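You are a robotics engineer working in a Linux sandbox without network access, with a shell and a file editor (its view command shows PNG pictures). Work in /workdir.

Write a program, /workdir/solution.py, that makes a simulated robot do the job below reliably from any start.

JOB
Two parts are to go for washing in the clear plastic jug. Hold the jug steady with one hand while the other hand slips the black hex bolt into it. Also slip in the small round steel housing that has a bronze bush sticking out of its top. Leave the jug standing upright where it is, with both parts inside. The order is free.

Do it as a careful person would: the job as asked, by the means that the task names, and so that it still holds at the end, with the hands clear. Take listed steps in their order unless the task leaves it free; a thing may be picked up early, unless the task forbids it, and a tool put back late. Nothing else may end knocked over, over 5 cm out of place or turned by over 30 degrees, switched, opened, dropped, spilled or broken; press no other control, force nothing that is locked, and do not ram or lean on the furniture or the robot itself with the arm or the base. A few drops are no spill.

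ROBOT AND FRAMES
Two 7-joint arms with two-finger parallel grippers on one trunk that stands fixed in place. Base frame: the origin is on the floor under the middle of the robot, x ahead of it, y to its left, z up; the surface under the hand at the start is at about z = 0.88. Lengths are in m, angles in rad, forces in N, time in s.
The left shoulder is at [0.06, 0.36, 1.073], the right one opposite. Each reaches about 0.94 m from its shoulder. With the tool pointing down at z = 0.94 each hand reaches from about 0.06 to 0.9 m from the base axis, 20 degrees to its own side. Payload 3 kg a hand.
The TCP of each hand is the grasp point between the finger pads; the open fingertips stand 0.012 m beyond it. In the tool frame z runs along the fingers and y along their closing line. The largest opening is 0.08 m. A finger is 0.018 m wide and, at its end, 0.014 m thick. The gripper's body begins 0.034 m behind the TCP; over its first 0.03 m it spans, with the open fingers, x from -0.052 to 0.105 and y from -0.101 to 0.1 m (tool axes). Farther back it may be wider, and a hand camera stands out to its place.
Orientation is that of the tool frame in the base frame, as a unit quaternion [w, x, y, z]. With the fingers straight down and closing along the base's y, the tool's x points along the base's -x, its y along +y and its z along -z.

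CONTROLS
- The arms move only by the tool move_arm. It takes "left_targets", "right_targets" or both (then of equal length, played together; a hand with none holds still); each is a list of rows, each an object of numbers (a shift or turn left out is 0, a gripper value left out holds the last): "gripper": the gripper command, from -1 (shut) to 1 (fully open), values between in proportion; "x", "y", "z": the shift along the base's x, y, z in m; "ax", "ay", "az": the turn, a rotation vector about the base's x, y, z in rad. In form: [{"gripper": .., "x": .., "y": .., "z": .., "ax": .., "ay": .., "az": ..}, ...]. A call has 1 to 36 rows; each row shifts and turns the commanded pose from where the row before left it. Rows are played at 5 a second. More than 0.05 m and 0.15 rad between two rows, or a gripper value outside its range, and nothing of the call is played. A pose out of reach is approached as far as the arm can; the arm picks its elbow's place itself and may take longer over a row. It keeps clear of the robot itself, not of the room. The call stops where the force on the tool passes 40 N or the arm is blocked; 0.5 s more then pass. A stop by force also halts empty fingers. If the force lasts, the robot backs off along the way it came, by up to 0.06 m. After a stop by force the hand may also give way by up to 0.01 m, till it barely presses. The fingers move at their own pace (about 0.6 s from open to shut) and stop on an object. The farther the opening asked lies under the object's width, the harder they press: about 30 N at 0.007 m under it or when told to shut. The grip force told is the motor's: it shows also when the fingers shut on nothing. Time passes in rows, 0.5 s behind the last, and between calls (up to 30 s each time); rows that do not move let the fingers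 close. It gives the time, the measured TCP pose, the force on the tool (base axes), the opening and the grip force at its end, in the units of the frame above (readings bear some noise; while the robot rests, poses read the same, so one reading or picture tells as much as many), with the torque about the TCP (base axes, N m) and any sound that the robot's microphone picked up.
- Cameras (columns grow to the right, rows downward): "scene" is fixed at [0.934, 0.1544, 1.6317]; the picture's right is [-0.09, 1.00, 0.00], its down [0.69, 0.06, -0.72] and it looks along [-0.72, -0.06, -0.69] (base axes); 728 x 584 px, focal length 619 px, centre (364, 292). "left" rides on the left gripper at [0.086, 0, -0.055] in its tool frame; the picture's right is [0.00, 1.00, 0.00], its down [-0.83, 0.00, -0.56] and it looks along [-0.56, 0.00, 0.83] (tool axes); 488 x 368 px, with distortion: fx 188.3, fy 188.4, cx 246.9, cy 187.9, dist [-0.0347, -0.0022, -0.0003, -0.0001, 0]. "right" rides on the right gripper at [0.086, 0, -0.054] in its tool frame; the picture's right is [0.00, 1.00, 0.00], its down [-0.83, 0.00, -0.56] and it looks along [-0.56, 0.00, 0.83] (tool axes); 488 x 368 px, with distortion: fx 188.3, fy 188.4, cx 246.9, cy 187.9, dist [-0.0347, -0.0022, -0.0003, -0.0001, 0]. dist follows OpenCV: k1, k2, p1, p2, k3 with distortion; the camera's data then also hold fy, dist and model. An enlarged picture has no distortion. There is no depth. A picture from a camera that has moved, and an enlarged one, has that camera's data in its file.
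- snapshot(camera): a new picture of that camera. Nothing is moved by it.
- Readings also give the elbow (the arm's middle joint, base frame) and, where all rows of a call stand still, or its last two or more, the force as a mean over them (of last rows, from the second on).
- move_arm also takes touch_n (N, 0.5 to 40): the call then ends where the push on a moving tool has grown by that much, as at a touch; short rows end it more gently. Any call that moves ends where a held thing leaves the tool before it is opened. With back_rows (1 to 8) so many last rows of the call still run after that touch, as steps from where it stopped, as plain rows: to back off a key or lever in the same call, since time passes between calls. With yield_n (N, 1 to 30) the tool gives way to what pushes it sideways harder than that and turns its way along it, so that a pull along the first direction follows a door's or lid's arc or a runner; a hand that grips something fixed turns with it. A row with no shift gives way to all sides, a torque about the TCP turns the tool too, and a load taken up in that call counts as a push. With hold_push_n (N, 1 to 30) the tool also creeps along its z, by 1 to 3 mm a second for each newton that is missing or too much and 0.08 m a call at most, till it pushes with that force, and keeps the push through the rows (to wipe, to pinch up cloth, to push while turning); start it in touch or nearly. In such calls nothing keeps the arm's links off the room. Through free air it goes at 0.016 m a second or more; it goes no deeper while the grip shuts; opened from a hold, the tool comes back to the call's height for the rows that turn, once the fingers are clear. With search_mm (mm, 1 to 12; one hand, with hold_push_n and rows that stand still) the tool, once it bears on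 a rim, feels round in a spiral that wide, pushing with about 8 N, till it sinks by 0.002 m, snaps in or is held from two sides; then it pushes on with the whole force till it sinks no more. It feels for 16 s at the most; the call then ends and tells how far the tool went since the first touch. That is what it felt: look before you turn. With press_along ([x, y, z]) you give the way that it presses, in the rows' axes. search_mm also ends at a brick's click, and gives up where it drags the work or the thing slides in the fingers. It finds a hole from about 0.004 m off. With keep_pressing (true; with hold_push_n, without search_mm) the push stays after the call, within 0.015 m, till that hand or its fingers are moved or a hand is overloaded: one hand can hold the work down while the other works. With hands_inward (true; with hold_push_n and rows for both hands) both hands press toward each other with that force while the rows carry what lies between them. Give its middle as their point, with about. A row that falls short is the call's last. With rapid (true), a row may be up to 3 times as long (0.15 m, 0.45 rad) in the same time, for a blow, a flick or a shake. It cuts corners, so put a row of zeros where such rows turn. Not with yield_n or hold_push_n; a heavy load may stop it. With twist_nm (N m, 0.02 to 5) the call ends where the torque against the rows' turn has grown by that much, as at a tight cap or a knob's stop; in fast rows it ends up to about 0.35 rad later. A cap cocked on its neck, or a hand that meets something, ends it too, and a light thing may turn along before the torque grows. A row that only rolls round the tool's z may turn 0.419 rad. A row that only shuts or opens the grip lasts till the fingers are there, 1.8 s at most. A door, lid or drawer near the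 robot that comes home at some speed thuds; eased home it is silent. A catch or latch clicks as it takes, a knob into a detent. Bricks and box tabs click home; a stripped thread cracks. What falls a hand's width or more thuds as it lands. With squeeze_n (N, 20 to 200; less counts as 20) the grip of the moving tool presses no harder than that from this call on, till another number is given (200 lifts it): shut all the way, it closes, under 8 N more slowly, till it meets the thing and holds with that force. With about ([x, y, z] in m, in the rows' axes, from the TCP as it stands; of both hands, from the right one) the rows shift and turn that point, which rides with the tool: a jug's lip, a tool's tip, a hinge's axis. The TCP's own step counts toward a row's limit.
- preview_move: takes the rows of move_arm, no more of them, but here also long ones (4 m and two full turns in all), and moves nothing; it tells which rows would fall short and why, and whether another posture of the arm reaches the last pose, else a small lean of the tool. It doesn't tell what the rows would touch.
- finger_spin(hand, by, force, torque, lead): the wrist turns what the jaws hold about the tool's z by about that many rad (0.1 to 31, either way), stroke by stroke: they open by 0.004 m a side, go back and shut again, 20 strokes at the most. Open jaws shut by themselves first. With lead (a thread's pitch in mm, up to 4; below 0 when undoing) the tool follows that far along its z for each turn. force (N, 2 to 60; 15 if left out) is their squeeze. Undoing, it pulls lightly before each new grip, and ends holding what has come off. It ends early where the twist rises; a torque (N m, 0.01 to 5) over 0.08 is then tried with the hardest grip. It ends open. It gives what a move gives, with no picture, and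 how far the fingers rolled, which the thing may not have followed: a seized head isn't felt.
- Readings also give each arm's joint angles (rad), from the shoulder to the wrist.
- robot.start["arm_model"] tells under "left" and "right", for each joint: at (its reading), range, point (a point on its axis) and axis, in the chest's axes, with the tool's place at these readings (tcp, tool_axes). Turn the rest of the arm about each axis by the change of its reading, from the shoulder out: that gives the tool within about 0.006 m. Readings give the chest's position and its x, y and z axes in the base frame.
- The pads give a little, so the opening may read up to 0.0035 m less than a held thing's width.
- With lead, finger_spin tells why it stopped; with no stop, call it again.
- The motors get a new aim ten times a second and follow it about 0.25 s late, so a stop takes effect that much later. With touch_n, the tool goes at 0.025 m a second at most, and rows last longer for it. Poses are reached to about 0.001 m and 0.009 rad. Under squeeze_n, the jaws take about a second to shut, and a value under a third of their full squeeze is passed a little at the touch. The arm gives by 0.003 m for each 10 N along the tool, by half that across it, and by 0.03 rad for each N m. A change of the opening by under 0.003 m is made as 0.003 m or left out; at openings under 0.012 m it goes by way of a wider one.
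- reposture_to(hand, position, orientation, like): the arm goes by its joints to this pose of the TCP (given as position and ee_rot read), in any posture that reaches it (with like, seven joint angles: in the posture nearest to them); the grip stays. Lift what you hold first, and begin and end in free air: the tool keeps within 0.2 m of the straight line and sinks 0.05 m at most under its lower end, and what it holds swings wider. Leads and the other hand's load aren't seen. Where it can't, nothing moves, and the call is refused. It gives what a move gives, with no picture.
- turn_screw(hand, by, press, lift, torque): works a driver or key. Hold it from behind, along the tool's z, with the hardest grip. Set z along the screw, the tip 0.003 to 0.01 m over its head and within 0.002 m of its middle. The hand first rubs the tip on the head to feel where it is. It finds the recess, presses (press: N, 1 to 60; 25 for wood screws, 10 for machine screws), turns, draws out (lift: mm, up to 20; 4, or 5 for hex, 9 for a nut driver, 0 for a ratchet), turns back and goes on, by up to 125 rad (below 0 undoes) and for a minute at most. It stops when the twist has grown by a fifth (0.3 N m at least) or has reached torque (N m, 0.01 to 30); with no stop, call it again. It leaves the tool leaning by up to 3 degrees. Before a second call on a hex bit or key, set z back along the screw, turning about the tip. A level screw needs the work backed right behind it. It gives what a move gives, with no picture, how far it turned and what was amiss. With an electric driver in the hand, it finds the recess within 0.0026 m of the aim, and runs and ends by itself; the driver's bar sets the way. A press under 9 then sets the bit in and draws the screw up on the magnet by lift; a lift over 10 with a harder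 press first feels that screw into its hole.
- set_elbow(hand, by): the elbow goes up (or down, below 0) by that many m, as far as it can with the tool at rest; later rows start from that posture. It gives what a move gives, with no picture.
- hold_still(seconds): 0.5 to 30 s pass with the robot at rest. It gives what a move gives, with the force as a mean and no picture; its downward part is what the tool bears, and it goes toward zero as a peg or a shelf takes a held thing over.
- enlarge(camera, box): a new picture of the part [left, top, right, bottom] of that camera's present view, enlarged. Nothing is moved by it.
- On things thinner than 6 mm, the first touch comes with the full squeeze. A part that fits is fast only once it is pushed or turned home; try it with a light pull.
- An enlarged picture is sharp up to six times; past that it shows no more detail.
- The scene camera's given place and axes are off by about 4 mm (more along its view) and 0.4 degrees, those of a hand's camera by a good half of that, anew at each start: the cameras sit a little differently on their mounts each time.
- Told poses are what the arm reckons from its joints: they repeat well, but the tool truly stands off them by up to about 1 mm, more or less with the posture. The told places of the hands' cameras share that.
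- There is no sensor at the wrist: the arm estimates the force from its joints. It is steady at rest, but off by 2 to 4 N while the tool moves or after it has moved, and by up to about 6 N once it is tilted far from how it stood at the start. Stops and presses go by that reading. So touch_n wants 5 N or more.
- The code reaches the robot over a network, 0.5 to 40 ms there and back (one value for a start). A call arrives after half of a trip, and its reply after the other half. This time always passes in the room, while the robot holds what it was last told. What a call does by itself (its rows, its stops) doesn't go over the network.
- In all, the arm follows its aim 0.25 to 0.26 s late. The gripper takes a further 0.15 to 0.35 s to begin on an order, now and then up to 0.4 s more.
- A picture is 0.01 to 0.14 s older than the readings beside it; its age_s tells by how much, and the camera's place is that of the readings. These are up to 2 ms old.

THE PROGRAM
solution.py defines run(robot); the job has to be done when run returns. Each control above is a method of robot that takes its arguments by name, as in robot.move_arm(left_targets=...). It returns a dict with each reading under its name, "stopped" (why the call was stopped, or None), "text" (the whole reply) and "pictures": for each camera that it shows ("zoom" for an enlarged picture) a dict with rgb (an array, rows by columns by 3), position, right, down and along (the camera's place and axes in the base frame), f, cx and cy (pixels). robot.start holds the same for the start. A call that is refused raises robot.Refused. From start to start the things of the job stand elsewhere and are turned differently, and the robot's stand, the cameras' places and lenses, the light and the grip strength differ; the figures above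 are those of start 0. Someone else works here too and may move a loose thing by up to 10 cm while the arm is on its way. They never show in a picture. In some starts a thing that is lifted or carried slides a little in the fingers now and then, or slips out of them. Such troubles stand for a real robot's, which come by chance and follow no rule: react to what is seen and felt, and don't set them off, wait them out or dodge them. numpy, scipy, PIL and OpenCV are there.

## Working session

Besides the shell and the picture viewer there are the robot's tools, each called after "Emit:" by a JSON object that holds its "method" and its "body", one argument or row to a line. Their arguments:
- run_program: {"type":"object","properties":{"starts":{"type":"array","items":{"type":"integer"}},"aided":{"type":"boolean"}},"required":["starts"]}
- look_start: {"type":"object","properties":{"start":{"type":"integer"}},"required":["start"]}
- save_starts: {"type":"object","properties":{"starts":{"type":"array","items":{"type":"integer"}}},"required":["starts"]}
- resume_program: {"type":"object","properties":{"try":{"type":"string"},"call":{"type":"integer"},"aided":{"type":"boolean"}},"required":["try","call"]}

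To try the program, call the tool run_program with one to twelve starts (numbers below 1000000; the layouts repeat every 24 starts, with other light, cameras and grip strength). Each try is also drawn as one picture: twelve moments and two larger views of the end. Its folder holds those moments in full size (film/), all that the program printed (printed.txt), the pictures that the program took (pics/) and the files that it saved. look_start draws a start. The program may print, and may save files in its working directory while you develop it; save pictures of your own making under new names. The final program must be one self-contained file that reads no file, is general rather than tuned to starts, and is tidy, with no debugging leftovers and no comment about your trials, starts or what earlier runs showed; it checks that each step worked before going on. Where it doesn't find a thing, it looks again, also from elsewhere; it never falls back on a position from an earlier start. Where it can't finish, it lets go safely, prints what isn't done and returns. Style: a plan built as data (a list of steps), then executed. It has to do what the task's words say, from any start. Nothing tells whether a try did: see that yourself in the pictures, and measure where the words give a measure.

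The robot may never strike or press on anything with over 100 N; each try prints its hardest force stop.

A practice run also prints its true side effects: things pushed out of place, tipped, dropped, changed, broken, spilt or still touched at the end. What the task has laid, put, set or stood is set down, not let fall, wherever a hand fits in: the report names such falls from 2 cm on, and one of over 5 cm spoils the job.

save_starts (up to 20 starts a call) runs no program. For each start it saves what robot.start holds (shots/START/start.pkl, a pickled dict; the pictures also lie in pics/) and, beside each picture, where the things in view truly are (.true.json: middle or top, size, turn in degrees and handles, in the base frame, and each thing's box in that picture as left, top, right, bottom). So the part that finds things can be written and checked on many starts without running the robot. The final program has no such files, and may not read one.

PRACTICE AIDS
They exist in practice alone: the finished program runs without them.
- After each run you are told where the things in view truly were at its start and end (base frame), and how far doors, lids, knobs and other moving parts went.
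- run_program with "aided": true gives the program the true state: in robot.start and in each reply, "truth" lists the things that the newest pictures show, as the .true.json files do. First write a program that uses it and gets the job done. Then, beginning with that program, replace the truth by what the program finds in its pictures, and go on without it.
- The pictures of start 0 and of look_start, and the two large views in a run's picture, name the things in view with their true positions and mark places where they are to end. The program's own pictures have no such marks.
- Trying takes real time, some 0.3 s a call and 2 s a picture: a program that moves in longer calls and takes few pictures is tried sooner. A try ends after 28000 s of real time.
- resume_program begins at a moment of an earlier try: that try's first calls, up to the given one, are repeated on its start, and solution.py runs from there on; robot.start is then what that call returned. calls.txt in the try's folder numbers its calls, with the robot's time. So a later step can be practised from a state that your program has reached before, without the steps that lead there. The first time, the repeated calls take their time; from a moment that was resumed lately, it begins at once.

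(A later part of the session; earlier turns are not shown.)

```bash
cd /workdir && cut -c1-150 runs/014_start25/log.txt | grep -v "^      truth"
```

```text
[0s c0] plan
     ['find'] 0.0s cpu
[0s c0] find ['jug', 'housing', 'bolt']
      see jug scene d0.87 0.70 err 7 1 off 6 at [ 0.775 -0.131  0.88 ] [-0.95 -0.32  0.  ] c5
      see jug left d0.65 0.55 err 3 1 off 6 at [ 0.78 -0.13  0.88] [-0.95 -0.33  0.  ] c6
      see jug right d0.64 0.60 err 5 0 off 6 at [ 0.784 -0.128  0.88 ] [-0.94 -0.33  0.  ] c7
     confirm jug 4.08
      see housing scene d1.12 0.67 err 5 0 off 6 at [0.405 0.188 0.88 ] [0. 0. 1.] c8
      see housing left d0.49 0.84 err 3 0 off 6 at [0.408 0.186 0.88 ] [0. 0. 1.] c9
      see housing right d0.60 0.80 err 9 0 off 6 at [0.41  0.192 0.88 ] [0. 0. 1.] c10
     confirm housing 4.95
      see bolt scene d1.09 0.52 err 179 75 off 181 at [0.435 0.178 0.889] [0.28 0.96 0.07] c11
      see bolt left d0.48 0.48 err 177 139 off 181 at [0.423 0.162 0.889] [-0.77 -0.64  0.07] c12
      see bolt right d0.59 0.49 err 186 138 off 181 at [0.421 0.173 0.889] [-0.76 -0.65  0.07] c13
     confirm bolt 1.37
      see bolt scene d0.99 0.46 err 5 2 off 4 at [0.558 0.055 0.889] [ 1.   -0.06  0.07] c14
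      see bolt left d0.50 0.71 err 3 1 off 4 at [0.562 0.055 0.889] [ 1.   -0.04  0.07] c15
      see bolt right d0.56 0.61 err 4 2 off 4 at [0.564 0.055 0.889] [1.   0.01 0.07] c16
     confirm bolt 2.14
      see bolt scene d1.04 0.39 err 222 76 off 225 at [0.529 0.271 0.889] [ 0.22 -0.97  0.07] c17
      see bolt left d0.49 0.30 err 201 3 off 225 at [0.536 0.251 0.889] [1.   0.04 0.07] c18
      see bolt right d0.66 0.38 err 217 16 off 225 at [0.511 0.263 0.889] [ 0.96 -0.29  0.07] c19
     confirm bolt 0.00
      see bolt left d0.86 0.63 err 569 10 off 575 at [ 0.682 -0.504  0.889] [0.99 0.15 0.07] c20
      see bolt right d0.66 0.56 err 567 16 off 575 at [ 0.686 -0.501  0.889] [0.96 0.26 0.07] c21
     confirm bolt 1.68
[1s c21] plan
     ['stand_by', 'hold', 'pick', 'slip_in', 'pick', 'slip_in'] 5.3s cpu
[1s c21] stand_by left pos[ 0.694 -0.16   0.992] z[ 0.42  0.28 -0.87] w0.022 c0.2 pos[0.408 0.186 0.906] z[-0.5   0.   -0.87] w0.049 c0.9
[38s c22] hold right pos[ 0.694 -0.16   0.992] z[ 0.42  0.28 -0.87] w0.022 c0.2
      see jug right d0.36 0.61 err 4 0 off 5 at [ 0.785 -0.13   0.88 ] [-0.94 -0.33  0.  ] c25
      see jug right d0.28 0.60 err 5 1 off 4 at [ 0.783 -0.129  0.88 ] [-0.94 -0.35  0.  ] c28
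[46s c29] take right jug pos[ 0.694 -0.162  0.992] z[ 0.41  0.28 -0.87] w0.022 c0.2
     width 0.022 18.8
[51s c31] pick left pos[0.408 0.186 0.906] z[-0.5   0.   -0.87] w0.049 c0.9
      see housing left d0.22 0.79 err 1 0 off 3 at [0.409 0.184 0.88 ] [0. 0. 1.] c34
      see housing left d0.17 0.73 err 2 0 off 1 at [0.41  0.184 0.88 ] [0. 0. 1.] c37
[57s c37] take left housing pos[0.41  0.184 0.906] z[-0.5   0.   -0.87] w0.049 c0.9
     width 0.0477 32.1
[64s c40] slip_in left
      ! move_arm call 53 None heard: thud {'left': ([0.7831, -0.1226, 1.0478], 0.0589, [-3.2, -0.7, 0.8]), 'right': ([0.6942, -0.1618, 0.992], 0.022, 
     filled False
     filled True
[84s c56] pick left pos[0.563 0.055 0.894] z[ 0.  0. -1.] w0.012 c0.5
      see bolt left d0.18 0.60 err 2 1 off 3 at [0.563 0.051 0.889] [ 1.   -0.03  0.07] c61
      see bolt left d0.14 0.55 err 4 1 off 2 at [0.566 0.051 0.889] [ 1.   -0.03  0.07] c64
[98s c64] take left bolt pos[0.567 0.051 0.894] z[ 0. -0. -1.] w0.012 c0.5
     width 0.0112 31.9
[104s c67] slip_in left
      see jug drop d0.22 0.41 err 4 14 off 4 at [ 0.784 -0.129  0.88 ] [-0.82 -0.57  0.  ] c77
     filled True
[122s c81] plan
     ['clear_hands', 'inspect'] 0.0s cpu
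[122s c81] clear_hands
[122s c81] stand_by left
[128s c85] stand_by right
[132s c87] inspect
      see jug scene d0.87 0.71 err 8 0 off 4 at [ 0.774 -0.13   0.88 ] [-0.94 -0.33  0.  ] c88
The housing is in the jug.
The bolt is in the jug.
```

Emit:
{"method": "run_program", "body": {
  "starts": [26,27,28,29,30,31,32,33],
  "aided": true
}}

```text
start 26: the program ran to its end; ended at 183 s after 113 calls; force stops 0; side effects: none; picture: runs/015_start26/film.png
truly, at the start (base frame, m): measuring jug middle [0.719, -0.045, 0.952], turned -180.0 degrees; hex bolt middle [0.562, 0.052, 0.888], turned 89.0 degrees; bush housing middle [0.421, -0.103, 0.895], turned 100.0 degrees; scouring sponge middle [0.55, -0.275, 0.896]; oil brush middle [0.42, -0.362, 0.884], turned -98.0 degrees; red shop rag middle [0.582, -0.447, 0.883], its own corners [[0.655, -0.536, 0.883], [0.67, -0.379, 0.883], [0.514, -0.361, 0.886], [0.498, -0.517, 0.883]], 100% lying open; lock washer middle [0.517, 0.212, 0.883], turned 147.0 degrees
truly, at the end (base frame, m): measuring jug middle [0.72, -0.042, 0.952], turned 180.0 degrees; hex bolt middle [0.73, -0.011, 0.893], turned -74.0 degrees; bush housing middle [0.741, -0.05, 0.899], turned -172.0 degrees; lock washer middle [0.514, 0.153, 0.883], turned -142.0 degrees; lock washer middle [0.517, 0.184, 0.883], turned 178.0 degrees; lock washer middle [0.514, 0.119, 0.883], turned 75.0 degrees; scouring sponge middle [0.55, -0.275, 0.896]; lock washer middle [0.517, 0.212, 0.883], turned 147.0 degrees; lock washer middle [0.514, 0.087, 0.883], turned 22.0 degrees; lock washer middle [0.512, 0.057, 0.883], turned -35.0 degrees; red shop rag middle [0.582, -0.447, 0.883], its own corners [[0.655, -0.536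, 0.883], [0.67, -0.379, 0.883], [0.514, -0.361, 0.886], [0.498, -0.517, 0.883]], 100% lying open; retaining ring middle [0.696, 0.096, 0.881], turned 90.0 degrees; check scale middle [0.863, -0.38, 0.914], turned 90.0 degrees; back-up plate middle [0.672, 0.289, 0.887], turned 90.0 degrees; oil brush middle [0.42, -0.362, 0.884], turned -98.0 degrees; ink pad middle [0.72, -0.579, 0.888], turned -180.0 degrees
truly, parts that move: left bronze bush slides from 0 (shut) to 16 (open) mm: 0 at the start, 0 to 0 on the way, 0 at the end; scale tare key slides from 0 (shut) to 2 (open) mm: -0 at the start, -0 to -0 on the way, -0 at the end
right hand does not see bolt in its place.
cpu 57 real 329 finished True

start 27: the program ran to its end; ended at 140 s after 89 calls; force stops 0; side effects: none; picture: runs/015_start27/film.png
truly, at the start (base frame, m): measuring jug middle [0.669, -0.044, 0.952], turned 17.0 degrees; hex bolt middle [0.612, 0.102, 0.888], turned 89.0 degrees; bush housing middle [0.428, 0.266, 0.895], turned -170.0 degrees; scouring sponge middle [0.6, -0.225, 0.896]; left bronze bush middle [0.428, 0.266, 0.913], slid to 0.0 (shut 0.0, open 0.016); oil brush middle [0.47, -0.312, 0.884], turned -98.0 degrees; lock washer middle [0.567, 0.261, 0.883], turned 147.0 degrees; lock washer middle [0.567, 0.233, 0.883], turned 178.0 degrees; long shaft key middle [0.574, 0.448, 0.893], turned 89.0 degrees; lock washer middle [0.565, 0.203, 0.883], turned -142.0 degrees; lock washer middle [0.564, 0.169, 0.883], turned 75.0 degrees; lock washer middle [0.564, 0.137, 0.883], turned 22.0 degrees; back-up plate middle [0.722, 0.339, 0.887], turned 90.0 degrees; lock washer middle [0.562, 0.107, 0.883], turned -35.0 degrees
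truly, at the end (base frame, m): measuring jug middle [0.669, -0.043, 0.952], turned 17.0 degrees; hex bolt middle [0.628, -0.028, 0.898], turned -52.0 degrees; bush housing middle [0.662, -0.04, 0.899], turned 173.0 degrees; red shop rag middle [0.632, -0.397, 0.883], its own corners [[0.704, -0.486, 0.883], [0.72, -0.329, 0.883], [0.564, -0.312, 0.886], [0.548, -0.468, 0.883]], 100% lying open; lock washer middle [0.564, 0.137, 0.883], turned 22.0 degrees; lock washer middle [0.564, 0.169, 0.883], turned 75.0 degrees; lock washer middle [0.562, 0.107, 0.883], turned -35.0 degrees; lock washer middle [0.565, 0.203, 0.883], turned -142.0 degrees; retaining ring middle [0.746, 0.146, 0.881], turned 90.0 degrees; lock washer middle [0.567, 0.233, 0.883], turned 178.0 degrees; degreaser spray middle [0.45, -0.63, 0.992], turned 70.0 degrees; left bronze bush middle [0.662, -0.04, 0.917], slid to 0.0 (shut 0.0, open 0.016); oil pot middle [0.46, -0.49, 0.917], turned 90.0 degrees; lock washer middle [0.567, 0.261, 0.883], turned 147.0 degrees; ink pad middle [0.77, -0.53, 0.888], turned 180.0 degrees; heater yoke middle [0.864, -0.74, 1.095], turned to 0.0 degrees (shut 0.0, open 110.0)
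truly, parts that move: left bronze bush slides from 0 (shut) to 16 (open) mm: 0 at the start, 0 to 0 on the way, 0 at the end; heater yoke turns from 0 (shut) to 110 (open) degrees: 0 at the start, 0 to 0 on the way, 0 at the end
left hand does not see housing in its place.
cpu 55 real 316 finished True

start 28: the program ran to its end; ended at 138 s after 80 calls; force stops 0; side effects: none; picture: runs/015_start28/film.png
truly, at the start (base frame, m): measuring jug middle [0.549, -0.038, 0.952], turned 162.0 degrees; hex bolt middle [0.662, 0.102, 0.888], turned 89.0 degrees; bush housing middle [0.533, 0.294, 0.895], turned -160.0 degrees; left bronze bush middle [0.533, 0.294, 0.913], slid to 0.0 (shut 0.0, open 0.016); long shaft key middle [0.624, 0.448, 0.893], turned 89.0 degrees; lock washer middle [0.617, 0.261, 0.883], turned 147.0 degrees; lock washer middle [0.617, 0.233, 0.883], turned 178.0 degrees; lock washer middle [0.615, 0.203, 0.883], turned -142.0 degrees; back-up plate middle [0.772, 0.339, 0.887], turned 90.0 degrees; lock washer middle [0.614, 0.169, 0.883], turned 75.0 degrees; lock washer middle [0.614, 0.137, 0.883], turned 22.0 degrees
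truly, at the end (base frame, m): measuring jug middle [0.549, -0.038, 0.952], turned 161.0 degrees; hex bolt middle [0.559, -0.042, 0.936], turned -57.0 degrees; bush housing middle [0.557, -0.045, 0.899], turned -178.0 degrees; degreaser spray trigger middle [0.49, -0.659, 1.06], turned to -0.0 degrees (shut 0.0, open 20.0); oil brush middle [0.52, -0.312, 0.884], turned -98.0 degrees; lock washer middle [0.614, 0.137, 0.883], turned 22.0 degrees; lock washer middle [0.614, 0.169, 0.883], turned 75.0 degrees; oil pot middle [0.51, -0.49, 0.917], turned 90.0 degrees; lock washer middle [0.612, 0.107, 0.883], turned -35.0 degrees; lock washer middle [0.615, 0.203, 0.883], turned -142.0 degrees; lock washer middle [0.617, 0.233, 0.883], turned 178.0 degrees; lock washer middle [0.617, 0.261, 0.883], turned 147.0 degrees; left bronze bush middle [0.557, -0.045, 0.917], slid to 0.0 (shut 0.0, open 0.016); degreaser spray middle [0.5, -0.63, 0.992], turned 70.0 degrees; retaining ring middle [0.796, 0.146, 0.881], turned 90.0 degrees; scouring sponge middle [0.65, -0.225, 0.896]
truly, parts that move: left bronze bush slides from 0 (shut) to 16 (open) mm: 0 at the start, 0 to 0 on the way, 0 at the end; degreaser spray trigger turns from 0 (shut) to 20 (open) degrees: -0 at the start, -0 to -0 on the way, -0 at the end
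housing is not where it was.
housing is not where it was.
cpu 58 real 311 finished True

start 29: the program ran to its end; ended at 111 s after 66 calls; force stops 0; side effects: none; picture: runs/015_start29/film.png
truly, at the start (base frame, m): measuring jug middle [0.424, -0.045, 0.952], turned -73.0 degrees; hex bolt middle [0.562, 0.102, 0.888], turned 89.0 degrees; bush housing middle [0.603, -0.002, 0.895], turned 99.0 degrees; scouring sponge middle [0.55, -0.225, 0.896]; lock washer middle [0.517, 0.233, 0.883], turned 178.0 degrees; lock washer middle [0.515, 0.203, 0.883], turned -142.0 degrees; lock washer middle [0.517, 0.261, 0.883], turned 147.0 degrees
truly, at the end (base frame, m): measuring jug middle [0.424, -0.045, 0.952], turned -72.0 degrees; hex bolt middle [0.445, -0.063, 0.917], turned -19.0 degrees; bush housing middle [0.417, -0.031, 0.899], turned 86.0 degrees; left bronze bush middle [0.417, -0.031, 0.917], slid to 0.0 (shut 0.0, open 0.016); scouring sponge middle [0.55, -0.225, 0.896]; lock washer middle [0.517, 0.261, 0.883], turned 147.0 degrees; lock washer middle [0.517, 0.233, 0.883], turned 178.0 degrees; lock washer middle [0.515, 0.203, 0.883], turned -142.0 degrees; lock washer middle [0.514, 0.169, 0.883], turned 75.0 degrees; lock washer middle [0.514, 0.137, 0.883], turned 22.0 degrees; lock washer middle [0.512, 0.107, 0.883], turned -35.0 degrees; oil brush middle [0.42, -0.312, 0.884], turned -98.0 degrees; long shaft key middle [0.524, 0.448, 0.893], turned 89.0 degrees; back-up plate middle [0.672, 0.339, 0.887], turned 90.0 degrees; retaining ring middle [0.696, 0.146, 0.881], turned 90.0 degrees; red shop rag middle [0.582, -0.397, 0.883], its own corners [[0.654, -0.486, 0.883], [0.67, -0.329, 0.883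], [0.514, -0.312, 0.886], [0.498, -0.468, 0.883]], 100% lying open
truly, parts that move: left bronze bush slides from 0 (shut) to 16 (open) mm: 0 at the start, 0 to 0 on the way, 0 at the end
cpu 45 real 233 finished True

start 30: the program ran to its end; ended at 152 s after 91 calls; force stops 0; side effects: none; picture: runs/015_start30/film.png
truly, at the start (base frame, m): measuring jug middle [0.717, -0.114, 0.952], turned -14.0 degrees; hex bolt middle [0.662, 0.002, 0.888], turned 89.0 degrees; bush housing middle [0.487, 0.159, 0.895], turned 83.0 degrees; left bronze bush middle [0.487, 0.159, 0.913], slid to 0.0 (shut 0.0, open 0.016); lock washer middle [0.617, 0.161, 0.883], turned 147.0 degrees; lock washer middle [0.617, 0.133, 0.883], turned 178.0 degrees; long shaft key middle [0.624, 0.348, 0.893], turned 89.0 degrees; scouring sponge middle [0.65, -0.325, 0.896]; lock washer middle [0.615, 0.103, 0.883], turned -142.0 degrees
truly, at the end (base frame, m): measuring jug middle [0.718, -0.117, 0.952], turned -9.0 degrees; hex bolt middle [0.713, -0.154, 0.91], turned -162.0 degrees; bush housing middle [0.702, -0.114, 0.899], turned 57.0 degrees; scouring sponge middle [0.65, -0.325, 0.896]; left bronze bush middle [0.702, -0.114, 0.917], slid to 0.0 (shut 0.0, open 0.016); lock washer middle [0.617, 0.161, 0.883], turned 147.0 degrees; lock washer middle [0.617, 0.133, 0.883], turned 178.0 degrees; lock washer middle [0.615, 0.103, 0.883], turned -142.0 degrees; lock washer middle [0.614, 0.069, 0.883], turned 75.0 degrees; lock washer middle [0.614, 0.037, 0.883], turned 22.0 degrees; lock washer middle [0.612, 0.007, 0.883], turned -35.0 degrees; back-up plate middle [0.772, 0.239, 0.887], turned 90.0 degrees; long shaft key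 middle [0.624, 0.348, 0.893], turned 89.0 degrees; retaining ring middle [0.796, 0.046, 0.881], turned 90.0 degrees; oil brush middle [0.52, -0.412, 0.884], turned -98.0 degrees; red shop rag middle [0.682, -0.497, 0.883], its own corners [[0.754, -0.586, 0.883], [0.77, -0.429, 0.883], [0.614, -0.412, 0.886], [0.598, -0.568, 0.883]], 100% lying open
truly, parts that move: left bronze bush slides from 0 (shut) to 16 (open) mm: 0 at the start, 0 to 0 on the way, 0 at the end
housing has slipped from left hand.
cpu 55 real 301 finished True

start 31: the program ran to its end; ended at 152 s after 95 calls; force stops 0; side effects: none; picture: runs/015_start31/film.png
truly, at the start (base frame, m): measuring jug middle [0.73, -0.115, 0.952], turned 179.0 degrees; hex bolt middle [0.612, 0.052, 0.888], turned 89.0 degrees; bush housing middle [0.418, 0.128, 0.895], turned -45.0 degrees; scouring sponge middle [0.6, -0.275, 0.896]; oil brush middle [0.47, -0.362, 0.884], turned -98.0 degrees; long shaft key middle [0.574, 0.398, 0.893], turned 89.0 degrees; lock washer middle [0.567, 0.211, 0.883], turned 147.0 degrees; back-up plate middle [0.722, 0.289, 0.887], turned 90.0 degrees; lock washer middle [0.567, 0.183, 0.883], turned 178.0 degrees; red shop rag middle [0.632, -0.447, 0.883], its own corners [[0.704, -0.536, 0.883], [0.72, -0.379, 0.883], [0.564, -0.362, 0.886], [0.548, -0.518, 0.883]], 100% lying open; lock washer middle [0.565, 0.153, 0.883], turned -142.0 degrees
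truly, at the end (base frame, m): measuring jug middle [0.73, -0.114, 0.952], turned 178.0 degrees; hex bolt middle [0.772, -0.097, 0.9], turned -33.0 degrees; bush housing middle [0.746, -0.113, 0.899], turned -78.0 degrees; scouring sponge middle [0.6, -0.275, 0.896]; back-up plate middle [0.722, 0.289, 0.887], turned 90.0 degrees; lock washer middle [0.567, 0.211, 0.883], turned 147.0 degrees; red shop rag middle [0.632, -0.447, 0.883], its own corners [[0.704, -0.536, 0.883], [0.72, -0.379, 0.883], [0.564, -0.362, 0.886], [0.548, -0.518, 0.883]], 100% lying open; lock washer middle [0.567, 0.183, 0.883], turned 178.0 degrees; lock washer middle [0.565, 0.153, 0.883], turned -142.0 degrees; long shaft key middle [0.574, 0.398, 0.893], turned 89.0 degrees; lock washer middle [0.564, 0.119, 0.883], turned 75.0 degrees; oil brush middle [0.47, -0.362, 0.884], turned -98.0 degrees; lock washer middle [0.564, 0.087, 0.883], turned 22.0 degrees; retaining ring middle [0.746, 0.096, 0.881], turned 90.0 degrees; lock washer middle [0.562, 0.057, 0.883], turned -35.0 degrees; left bronze bush middle [0.746, -0.113, 0.917], slid to 0.0 (shut 0.0, open 0.016)
truly, parts that move: left bronze bush slides from 0 (shut) to 16 (open) mm: 0 at the start, 0 to 0 on the way, 0 at the end; scale tare key slides from 0 (shut) to 2 (open) mm: -0 at the start, -0 to -0 on the way, -0 at the end; scale power key slides from 0 (shut) to 2 (open) mm: -0 at the start, -0 to -0 on the way, -0 at the end
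cpu 44 real 286 finished True

start 32: the program ran to its end; ended at 111 s after 68 calls; force stops 0; side effects: none; picture: runs/015_start32/film.png
truly, at the start (base frame, m): measuring jug middle [0.47, -0.045, 0.952], turned 78.0 degrees; hex bolt middle [0.612, 0.102, 0.888], turned 89.0 degrees; bush housing middle [0.496, 0.333, 0.895], turned -49.0 degrees; left bronze bush middle [0.496, 0.333, 0.913], slid to 0.0 (shut 0.0, open 0.016); scouring sponge middle [0.6, -0.225, 0.896]; long shaft key middle [0.574, 0.448, 0.893], turned 89.0 degrees; lock washer middle [0.567, 0.261, 0.883], turned 147.0 degrees; lock washer middle [0.567, 0.233, 0.883], turned 178.0 degrees; lock washer middle [0.565, 0.203, 0.883], turned -142.0 degrees; oil brush middle [0.47, -0.312, 0.884], turned -98.0 degrees; lock washer middle [0.564, 0.169, 0.883], turned 75.0 degrees; lock washer middle [0.564, 0.137, 0.883], turned 22.0 degrees; back-up plate middle [0.722, 0.339, 0.887], turned 90.0 degrees; lock washer middle [0.562, 0.107, 0.883], turned -35.0 degrees; red shop rag middle [0.632, -0.397, 0.883], its own corners [[0.704, -0.486, 0.883], [0.72, -0.329, 0.883], [0.564, -0.312, 0.886], [0.548, -0.468, 0.883]], 100% lying open
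truly, at the end (base frame, m): measuring jug middle [0.471, -0.043, 0.952], turned 79.0 degrees; hex bolt middle [0.445, -0.082, 0.897], turned -133.0 degrees; bush housing middle [0.463, -0.049, 0.899], turned -94.0 degrees; red shop rag middle [0.632, -0.397, 0.883], its own corners [[0.704, -0.486, 0.883], [0.72, -0.329, 0.883], [0.564, -0.312, 0.886], [0.548, -0.468, 0.883]], 100% lying open; lock washer middle [0.564, 0.137, 0.883], turned 22.0 degrees; lock washer middle [0.564, 0.169, 0.883], turned 75.0 degrees; lock washer middle [0.562, 0.107, 0.883], turned -35.0 degrees; lock washer middle [0.565, 0.203, 0.883], turned -142.0 degrees; degreaser spray middle [0.45, -0.63, 0.992], turned 70.0 degrees; lock washer middle [0.567, 0.233, 0.883], turned 178.0 degrees; oil pot middle [0.46, -0.49, 0.917], turned 90.0 degrees; left bronze bush middle [0.463, -0.049, 0.917], slid to 0.0 (shut 0.0, open 0.016); ink pad middle [0.77, -0.53, 0.888], turned 180.0 degrees; lock washer middle [0.567, 0.261, 0.883], turned 147.0 degrees; heater yoke middle [0.864, -0.74, 1.095], turned to 0.0 degrees (shut 0.0, open 110.0); scouring sponge middle [0.6, -0.225, 0.896]
truly, parts that move: left bronze bush slides from 0 (shut) to 16 (open) mm: 0 at the start, 0 to 0 on the way, 0 at the end; degreaser spray trigger turns from 0 (shut) to 20 (open) degrees: -0 at the start, -0 to -0 on the way, -0 at the end; heater yoke turns from 0 (shut) to 110 (open) degrees: 0 at the start, 0 to 0 on the way, 0 at the end
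cpu 44 real 244 finished True

start 33: the program ran to its end; ended at 116 s after 67 calls; force stops 0; side effects: none; picture: runs/015_start33/film.png
truly, at the start (base frame, m): measuring jug middle [0.594, -0.101, 0.952], turned -173.0 degrees; hex bolt middle [0.612, 0.052, 0.888], turned 89.0 degrees; bush housing middle [0.457, 0.303, 0.895], turned -145.0 degrees; left bronze bush middle [0.457, 0.303, 0.913], slid to 0.0 (shut 0.0, open 0.016); scouring sponge middle [0.6, -0.275, 0.896]; lock washer middle [0.567, 0.211, 0.883], turned 147.0 degrees; lock washer middle [0.567, 0.183, 0.883], turned 178.0 degrees; lock washer middle [0.565, 0.153, 0.883], turned -142.0 degrees; lock washer middle [0.564, 0.119, 0.883], turned 75.0 degrees; oil brush middle [0.47, -0.362, 0.884], turned -98.0 degrees; long shaft key middle [0.574, 0.398, 0.893], turned 89.0 degrees; lock washer middle [0.564, 0.087, 0.883], turned 22.0 degrees; red shop rag middle [0.632, -0.447, 0.883], its own corners [[0.704, -0.536, 0.883], [0.72, -0.379, 0.883], [0.564, -0.362, 0.886], [0.548, -0.518, 0.883]], 100% lying open; lock washer middle [0.562, 0.057, 0.883], turned -35.0 degrees
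truly, at the end (base frame, m): measuring jug middle [0.594, -0.1, 0.952], turned -174.0 degrees; hex bolt middle [0.618, -0.068, 0.896], turned 72.0 degrees; bush housing middle [0.603, -0.103, 0.899], turned -160.0 degrees; lock washer middle [0.565, 0.153, 0.883], turned -142.0 degrees; lock washer middle [0.567, 0.183, 0.883], turned 178.0 degrees; scouring sponge middle [0.6, -0.275, 0.896]; lock washer middle [0.564, 0.119, 0.883], turned 75.0 degrees; lock washer middle [0.567, 0.211, 0.883], turned 147.0 degrees; lock washer middle [0.564, 0.087, 0.883], turned 22.0 degrees; oil brush middle [0.47, -0.362, 0.884], turned -98.0 degrees; left bronze bush middle [0.603, -0.103, 0.917], slid to 0.0 (shut 0.0, open 0.016); retaining ring middle [0.746, 0.096, 0.881], turned 90.0 degrees; lock washer middle [0.562, 0.057, 0.883], turned -35.0 degrees; back-up plate middle [0.722, 0.289, 0.887], turned 90.0 degrees; long shaft key middle [0.574, 0.398, 0.893], turned 89.0 degrees; red shop rag middle [0.632, -0.447, 0.883], its own corners [[0.704, -0.536, 0.883], [0.72, -0.379, 0.883], [0.564, -0.362, 0.886], [0.548, -0.518, 0.883]], 100% lying open
truly, parts that move: left bronze bush slides from 0 (shut) to 16 (open) mm: 0 at the start, 0 to 0 on the way, 0 at the end
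cpu 42 real 268 finished True
```

```bash
cd /workdir; ls; ls runs | tail -20; cat mk.sh; wc -l src/*.py
```

```text
__pycache__
e1.py
e2.py
e3.py
e4.py
e5.py
e6.py
geo.py
lib.py
mk.sh
mont.py
offl.py
pics
runs
shots
solution.py
src
start0
tab.py
tcarry.py
tclose.py
tk.py
tstart.py
012_start5
013_start1
013_start10
013_start11
013_start12
013_start23
013_start6
013_start7
013_start8
013_start9
014_start24
014_start25
015_start26
015_start27
015_start28
015_start29
015_start30
015_start31
015_start32
015_start33
#!/bin/bash
cd /workdir/src; F="head.py kin.py plan.py see.py rig.py job.py"
case $1 in log) F="$F dev_truth.py dev_log.py";; esac
cat $F > ../solution.py; python3 -m py_compile ../solution.py && wc -l ../solution.py
   62 src/dev_log.py
   15 src/dev_truth.py
   48 src/explib.py
   43 src/head.py
  374 src/job.py
  282 src/kin.py
  132 src/kin_old.py
  491 src/plan.py
  176 src/rig.py
  327 src/see.py
 1950 total
```

```bash
cd /workdir; cat src/head.py src/kin.py
```

```text
"""Put the bush housing and the hex bolt into the clear jug while the other hand holds the jug.

The program finds the three things by matching their outlines in the pictures, chooses which hand
holds and how, builds a list of steps and executes it. A step that fails its check leads to a new
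look and a new plan.
"""
from dataclasses import dataclass
from functools import partial
from itertools import product

import cv2
import numpy as np
from scipy.sparse.csgraph import dijkstra
from scipy.spatial.transform import Rotation

HANDS = ("left", "right")
OTHER = {"left": "right", "right": "left"}
UP = np.array([0.0, 0.0, 1.0])

# Heights (m): the bench top, what may stand on it where the work is, and what may stand at its far ends.
BENCH = 0.88
CLUTTER_HEIGHT = 0.07
TALL_HEIGHT = 0.25
WORK_HALF_WIDTH = 0.54

# Corners (x, y) of the part of the bench that the hands reach.
NEAR_CORNER, FAR_CORNER = np.array([0.3, -0.55]), np.array([0.95, 0.55])

# The jug, measured from the middle of its foot; its x axis points at the handle.
JUG_HEIGHT = 0.145
JUG_FLOOR = 0.004
RIM_RADIUS = 0.0594
FOOT_RADIUS = 0.0505
HANDLE_WIDTH = 0.022
HANDLE_LINE = np.array([(0.058, 0.134), (0.08, 0.135), (0.089, 0.132), (0.0945, 0.125), (0.096, 0.116), (0.0946, 0.03)])
WALL_THICKNESS = 0.003
SPOUT_FLANK_ANGLE = 0.55
SPOUT_FLANK_OFFSET = 0.021

# The parts as stacks of cylinders (radius, from, to) along their own z axis.
HOUSING_STACK = ((0.034, 0.0, 0.008), (0.0245, 0.008, 0.03), (0.012, 0.03, 0.046))
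BOLT_STACK = ((0.006, -0.026, 0.0185), (0.01, 0.0185, 0.026))


# ---------------------------------------------------------------- geometry

def unit(v):
    v = np.asarray(v, float)
    return v / (np.linalg.norm(v, axis=-1, keepdims=True) + 1e-12)


def heading(angle):
    return np.stack([np.cos(angle), np.sin(angle), np.zeros_like(angle, float)], -1)


def turn(axis, angle):
    """Rotation matrices about one axis, for an angle or an array of angles."""
    K = np.cross(np.eye(3), unit(axis))
    angle = np.asarray(angle, float)[..., None, None]
    return np.eye(3) + np.sin(angle) * K + (1 - np.cos(angle)) * (K @ K)


def apply(R, v):
    return (R @ v[..., None])[..., 0]


def inverse(R):
    return np.swapaxes(R, -1, -2)


def angle_about(axis, u, v):
    return np.arctan2(np.cross(u, v) @ axis, (u * v).sum(-1) - (u @ axis) * (v @ axis))


def two_turns(first, second, u, v, branch):
    """Angles about two perpendicular axes that take u to v; NaN where there are none."""
    a, b = v @ first, u @ second
    square = (u * u).sum(-1) - a * a - b * b
    c = branch * np.sqrt(np.where(square > 0, square, np.nan))
    between = np.multiply.outer(a, first) + np.multiply.outer(b, second) + np.multiply.outer(c, np.cross(first, second))
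    return angle_about(first, between, v), angle_about(second, u, between)


def wrapped(angle):
    return (angle + np.pi) % (2 * np.pi) - np.pi


def from_quat(q):
    return Rotation.from_quat(np.roll(q, -1)).as_matrix()


def to_quat(R):
    return np.roll(Rotation.from_matrix(R).as_quat(), 1).tolist()


def twist(old, new):
    """The rotation vector that takes one orientation to another."""
    return Rotation.from_matrix(new @ old.T).as_rotvec()


def tool_frame(fingers, closing):
    z = unit(fingers)
    y = unit(closing - (closing @ z) * z)
    return np.column_stack([np.cross(y, z), y, z])


def leaders(places, scores, apart, count):
    """Indices of the best places that lie apart from each other."""
    scores, chosen = np.array(scores, float), []
    while len(chosen) < count and np.isfinite(scores).any():
        chosen.append(scores.argmax())
        scores[np.linalg.norm(places - places[chosen[-1]], axis=1) < apart] = -np.inf
    return chosen


def ring(radius, z, count):
    return heading(np.linspace(0, 2 * np.pi, count, endpoint=False)) * np.reshape(radius, (-1, 1)) + UP * z


def rim_radius(angle):
    """Radius of the jug's rim, with the spout opposite the handle."""
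    return RIM_RADIUS + 0.012 * np.exp(-(wrapped(angle - np.pi) / 0.27) ** 2)


def polyline(points, count):
    run = np.r_[0, np.cumsum(np.linalg.norm(np.diff(points, axis=0), axis=1))]
    return np.column_stack([np.interp(np.linspace(0, run[-1], count), run, column) for column in points.T])


def jug_shell():
    rim = rim_radius(np.linspace(0, 2 * np.pi, 60, endpoint=False))
    rings = [ring(rim, JUG_HEIGHT, 60)]
    rings += [ring(np.interp(z, (0, JUG_HEIGHT), (FOOT_RADIUS, RIM_RADIUS - 0.001)), z, 30) for z in np.linspace(0.01, 0.13, 7)]
    rings += [np.insert(polyline(HANDLE_LINE + 0.003, 14), 1, side * HANDLE_WIDTH / 2, axis=1) for side in (-1, 1)]
    return np.vstack(rings)


def stack_shell(stack):
    return np.vstack([ring(r, z, int(6 + 400 * r)) for r, low, high in stack for z in (low, high)])


SHELLS = {"jug": jug_shell(), "housing": stack_shell(HOUSING_STACK), "bolt": stack_shell(BOLT_STACK)}
MIDDLES = {"jug": 0.0, "housing": 0.012, "bolt": 0.0}


class Table:
    """Named arrays of equal length."""

    def __init__(self, **columns):
        self.__dict__.update(columns)

    @classmethod
    def of(cls, rows):
        return cls(**{name: np.array([row[name] for row in rows]) for name in rows[0]})

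    @classmethod
    def joined(cls, tables):
        return cls(**{name: np.concatenate([vars(t)[name] for t in tables]) for name in vars(tables[0])})

    def __getitem__(self, index):
        return type(self)(**{name: column[index] for name, column in vars(self).items()})


@dataclass
class Thing:
    """A rigid thing: its kind, and its own frame in the base frame."""
    kind: str
    pos: np.ndarray
    rot: np.ndarray

    def place(self, points):
        return points @ self.rot.T + self.pos

    def shell(self):
        return self.place(SHELLS[self.kind])

    def middle(self):
        return self.place(UP * MIDDLES[self.kind])


# ---------------------------------------------------------------- the robot's shape and kinematics

def hand_boxes(opening):
    """Boxes (low corner, high corner) in the tool frame: body, fittings, camera, then the four finger boxes."""
    w = opening / 2
    boxes = [((-0.02, -0.101, -0.06), (0.02, 0.101, -0.034)), ((-0.03, -0.103, -0.112), (0.03, 0.103, -0.06)),
             ((-0.052, -0.018, -0.08), (-0.02, 0.018, -0.037)), ((0.074, -0.014, -0.084), (0.108, 0.014, -0.046)),
             ((0.03, -0.007, -0.112), (0.09, 0.007, -0.072))]
    for near, far in ((w, w + 0.014), (-w - 0.014, -w)):
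        boxes.append(((-0.009, near, -0.01), (0.009, far, 0.012)))
    for near, far in ((w + 0.008, w + 0.026), (-w - 0.026, -w - 0.008)):
        boxes.append(((-0.0105, near, -0.034), (0.0105, far, -0.01)))
    return np.array(boxes)


BODY = slice(0, 5)
CAMERA_PLACE, CAMERA_AXIS = np.array([0.086, 0, -0.055]), np.array([-0.56, 0, 0.83])


def box_gap(pos, rot, boxes, points):
    """Least distance between points of the base frame and boxes that ride on each of the given tool poses."""
    local = ((points - pos[..., None, :]) @ rot).astype(np.float32)
    least = np.full(local.shape[:-2], np.inf, np.float32)
    for low, high in boxes.astype(np.float32):
        outside = np.maximum(np.maximum(low - local, local - high), 0)
        least = np.minimum(least, np.einsum("...k,...k", outside, outside).min(-1))
    return np.sqrt(least)


def lowest(pos, rot, boxes):
    """Height of the lowest corner of the boxes for each tool pose."""
    rise = rot[..., 2, :]
    return pos[..., 2] + (rise @ boxes.mean(1).T - np.abs(rise) @ (boxes[:, 1] - boxes[:, 0]).T / 2).min(-1)


def ball_gap(a, radius_a, b, radius_b):
    """Least gap between each set of balls in a (..., m, 3) and the one set b (k, 3)."""
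    a, b = (a - b[0]).astype(np.float32), (b - b[0]).astype(np.float32)
    square = (a * a).sum(-1)[..., None] + (b * b).sum(-1) - 2 * a @ b.T
    return ((np.sqrt(np.maximum(square, 0)) - np.float32(radius_b)).min(-1) - radius_a).min(-1)


class Arm:
    """Kinematics of one arm, and balls that cover it."""

    SWINGS = np.array([0, 0.08, 0.17, 0.28, 0.42, 0.6, 0.85, 1.2, 1.7, 2.4])

    def __init__(self, start, hand):
        model = start["arm_model"][hand]
        chest = np.array(start["chest position"], float)
        self.side = 1 if hand == "left" else -1
        self.at = np.array(model["at"], float)
        self.low, self.high = np.array(model["range"], float).T
        self.point = np.array(model["point"], float) + chest
        self.axis = unit(model["axis"])
        self.tcp = np.array(model["tcp"], float) + chest
        self.rot = Rotation.from_matrix(np.array(model["tool_axes"], float).T).as_matrix()
        offset = self.point[6] - self.point[5]
        self.knuckle = offset - (offset @ self.axis[6]) * self.axis[6]
        self.rest = np.array([0.3, 0.0, 0.2, 1.9, 0.0, 1.1, 0.0])
        self.mishaps = []
        self.cover()

    def cover(self):
        p, a, tool = self.point, self.axis, self.rot[:, 2]
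        upper, fore, knuckle = unit(p[2] - p[1]), a[4] * np.sign(a[4] @ (p[4] - p[3])), p[5] + self.knuckle
        balls = [(0, p[0] - UP * d, 0.07) for d in (0.12, 0.22)]
        balls += [(1, p[1] + a[1] * d, 0.062) for d in (-0.07, 0, 0.07)]
        balls += [(2, p[1] + upper * d, 0.062) for d in (0.12, 0.2, 0.28)]
        balls += [(3, p[3] + a[3] * d, 0.06) for d in (-0.055, 0, 0.055)]
        balls += [(4, p[4] - fore * d - a[5] * s, r) for d, s, r in (
            (0.31, 0, 0.062), (0.23, 0, 0.062), (0.17, 0.04, 0.05), (0.12, 0.075, 0.04), (0.07, 0.085, 0.04),
            (0, 0.08, 0.054), (0, 0.04, 0.054))]
        balls += [(5, p[5] + a[5] * 0.008, 0.052), (5, p[5] + self.knuckle / 2, 0.052)]
        balls += [(5, knuckle + tool * d, 0.049) for d in (-0.038, 0, 0.035)]
        hand = [(0, 0, -0.132, 0.047), (0, 0.06 * self.side, -0.124, 0.034), (0, -0.07 * self.side, -0.112, 0.024)]
        hand += [(0, y, -0.052, 0.024) for y in np.linspace(-0.081, 0.081, 7)]
        hand += [(0, y, -0.084, 0.031) for y in np.linspace(-0.078, 0.078, 6)]
        hand += [(-0.035, 0, -0.058, 0.028), (0.091, 0, -0.065, 0.022), (0.06, 0, -0.09, 0.016)]
        self.arm_balls = len(balls) + 3
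        hand += [(0, y, -0.012, 0.026) for y in (-0.028, 0.028)]
        balls += [(6, self.tcp + self.rot @ ball[:3], ball[3]) for ball in hand]
        self.link, self.centre, self.radius = (np.array(column) for column in zip(*balls))

    def links(self, q):
        """Rigid motion (R, t) of each link from the model's posture, for joint angles of shape (..., 7)."""
        R, t, Rs, ts = np.eye(3), np.zeros(3), [], []
        for i in range(7):
            J = turn(self.axis[i], q[..., i] - self.at[i])
            t = t + apply(R, self.point[i] - J @ self.point[i])
            R = R @ J
            Rs.append(R)
            ts.append(t)
        return np.stack(Rs, -3), np.stack(ts, -2)

    def pose(self, q):
        R, t = self.links(q)
        return R[..., 6, :, :] @ self.tcp + t[..., 6, :], R[..., 6, :, :] @ self.rot

    def balls(self, q):
        R, t = self.links(q)
        return np.concatenate([self.centre[self.link == i] @ inverse(R[..., i, :, :]) + t[..., i, None, :] for i in range(7)], -2)

    def postures(self, pos, rot):
        """Closed-form joint angles (n, k, 7) for n poses, over both branches of wrist and shoulder; NaN where none."""
        a, shoulder, elbow, wrist = self.axis, self.point[0], self.point[3], self.point[4]
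        M = (rot @ self.rot.T)[:, None]
        outward = apply(inverse(M), (pos - shoulder)[:, None])
        d7 = angle_about(a[6], outward, self.knuckle) + np.r_[self.SWINGS, -self.SWINGS[1:], np.pi]
        M6 = M @ turn(a[6], -d7)
        to_shoulder = shoulder - pos[:, None] - M6 @ (wrist - self.tcp)
        u, v = wrist - elbow, shoulder - elbow
        cosine = (u @ u + v @ v - (to_shoulder ** 2).sum(-1)) / (2 * np.linalg.norm(u) * np.linalg.norm(v))
        d4 = angle_about(a[3], u, v) - np.arccos(np.where(np.abs(cosine) < 1, cosine, np.nan))
        R4 = turn(a[3], d4)
        found = []
        for flip in (1, -1):
            d5, d6 = two_turns(a[4], a[5], apply(inverse(M6), to_shoulder), inverse(R4) @ v + elbow - wrist, flip)
            M3 = M6 @ inverse(R4 @ turn(a[4], d5) @ turn(a[5], d6))
            for lean in (1, -1):
                d1, d2 = two_turns(a[0], a[1], a[2], M3 @ a[2], lean)
                d3 = angle_about(a[2], a[1], inverse(turn(a[0], d1) @ turn(a[1], d2)) @ M3 @ a[1])
                found.append(np.stack([d1, d2, d3, d4, d5, d6, d7], -1))
        return self.low + (np.concatenate(found, 1) + self.at - self.low) % (2 * np.pi)

    def strain(self, q):
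        """How awkward a posture is: far from rest, near a joint's end or near full stretch; inf if unusable."""
        room = np.minimum(q - self.low, self.high - q)
        cost = ((q - self.rest) ** 2) @ np.array([0.12, 0.06, 0.15, 0.0, 0.06, 0.03, 0.015])
        cost += 5 * (np.maximum(0.45 - room, 0) ** 2).sum(-1) + 3 * np.maximum(1.1 - q[..., 3], 0) ** 2
        return np.where((room.min(-1) > 0.1) & (q[..., 3] > 0.66), cost, np.inf)

    def follow(self, pos, rot, q, rounds=12):
        """Joint angles for poses near the postures q, by damped least squares, and which poses were met."""
        for _ in range(rounds):
            R, t = self.links(q)
            p = R[..., 6, :, :] @ self.tcp + t[..., 6, :]
            miss = rot @ inverse(R[..., 6, :, :] @ self.rot)
            miss = Rotation.from_matrix(miss.reshape(-1, 3, 3)).as_rotvec().reshape(p.shape)
            error = np.concatenate([pos - p, 0.3 * miss], -1)
            axes = apply(R, self.axis)
            Jt = np.concatenate([np.cross(axes, p[..., None, :] - apply(R, self.point) - t), 0.3 * axes], -1)
            step = Jt @ np.linalg.solve(inverse(Jt) @ Jt + 2e-4 * np.eye(6), error[..., None])
            q = np.clip(q + np.clip(step[..., 0], -0.3, 0.3), self.low + 0.05, self.high - 0.05)
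        return q, np.linalg.norm(error, axis=-1) < 0.001
```

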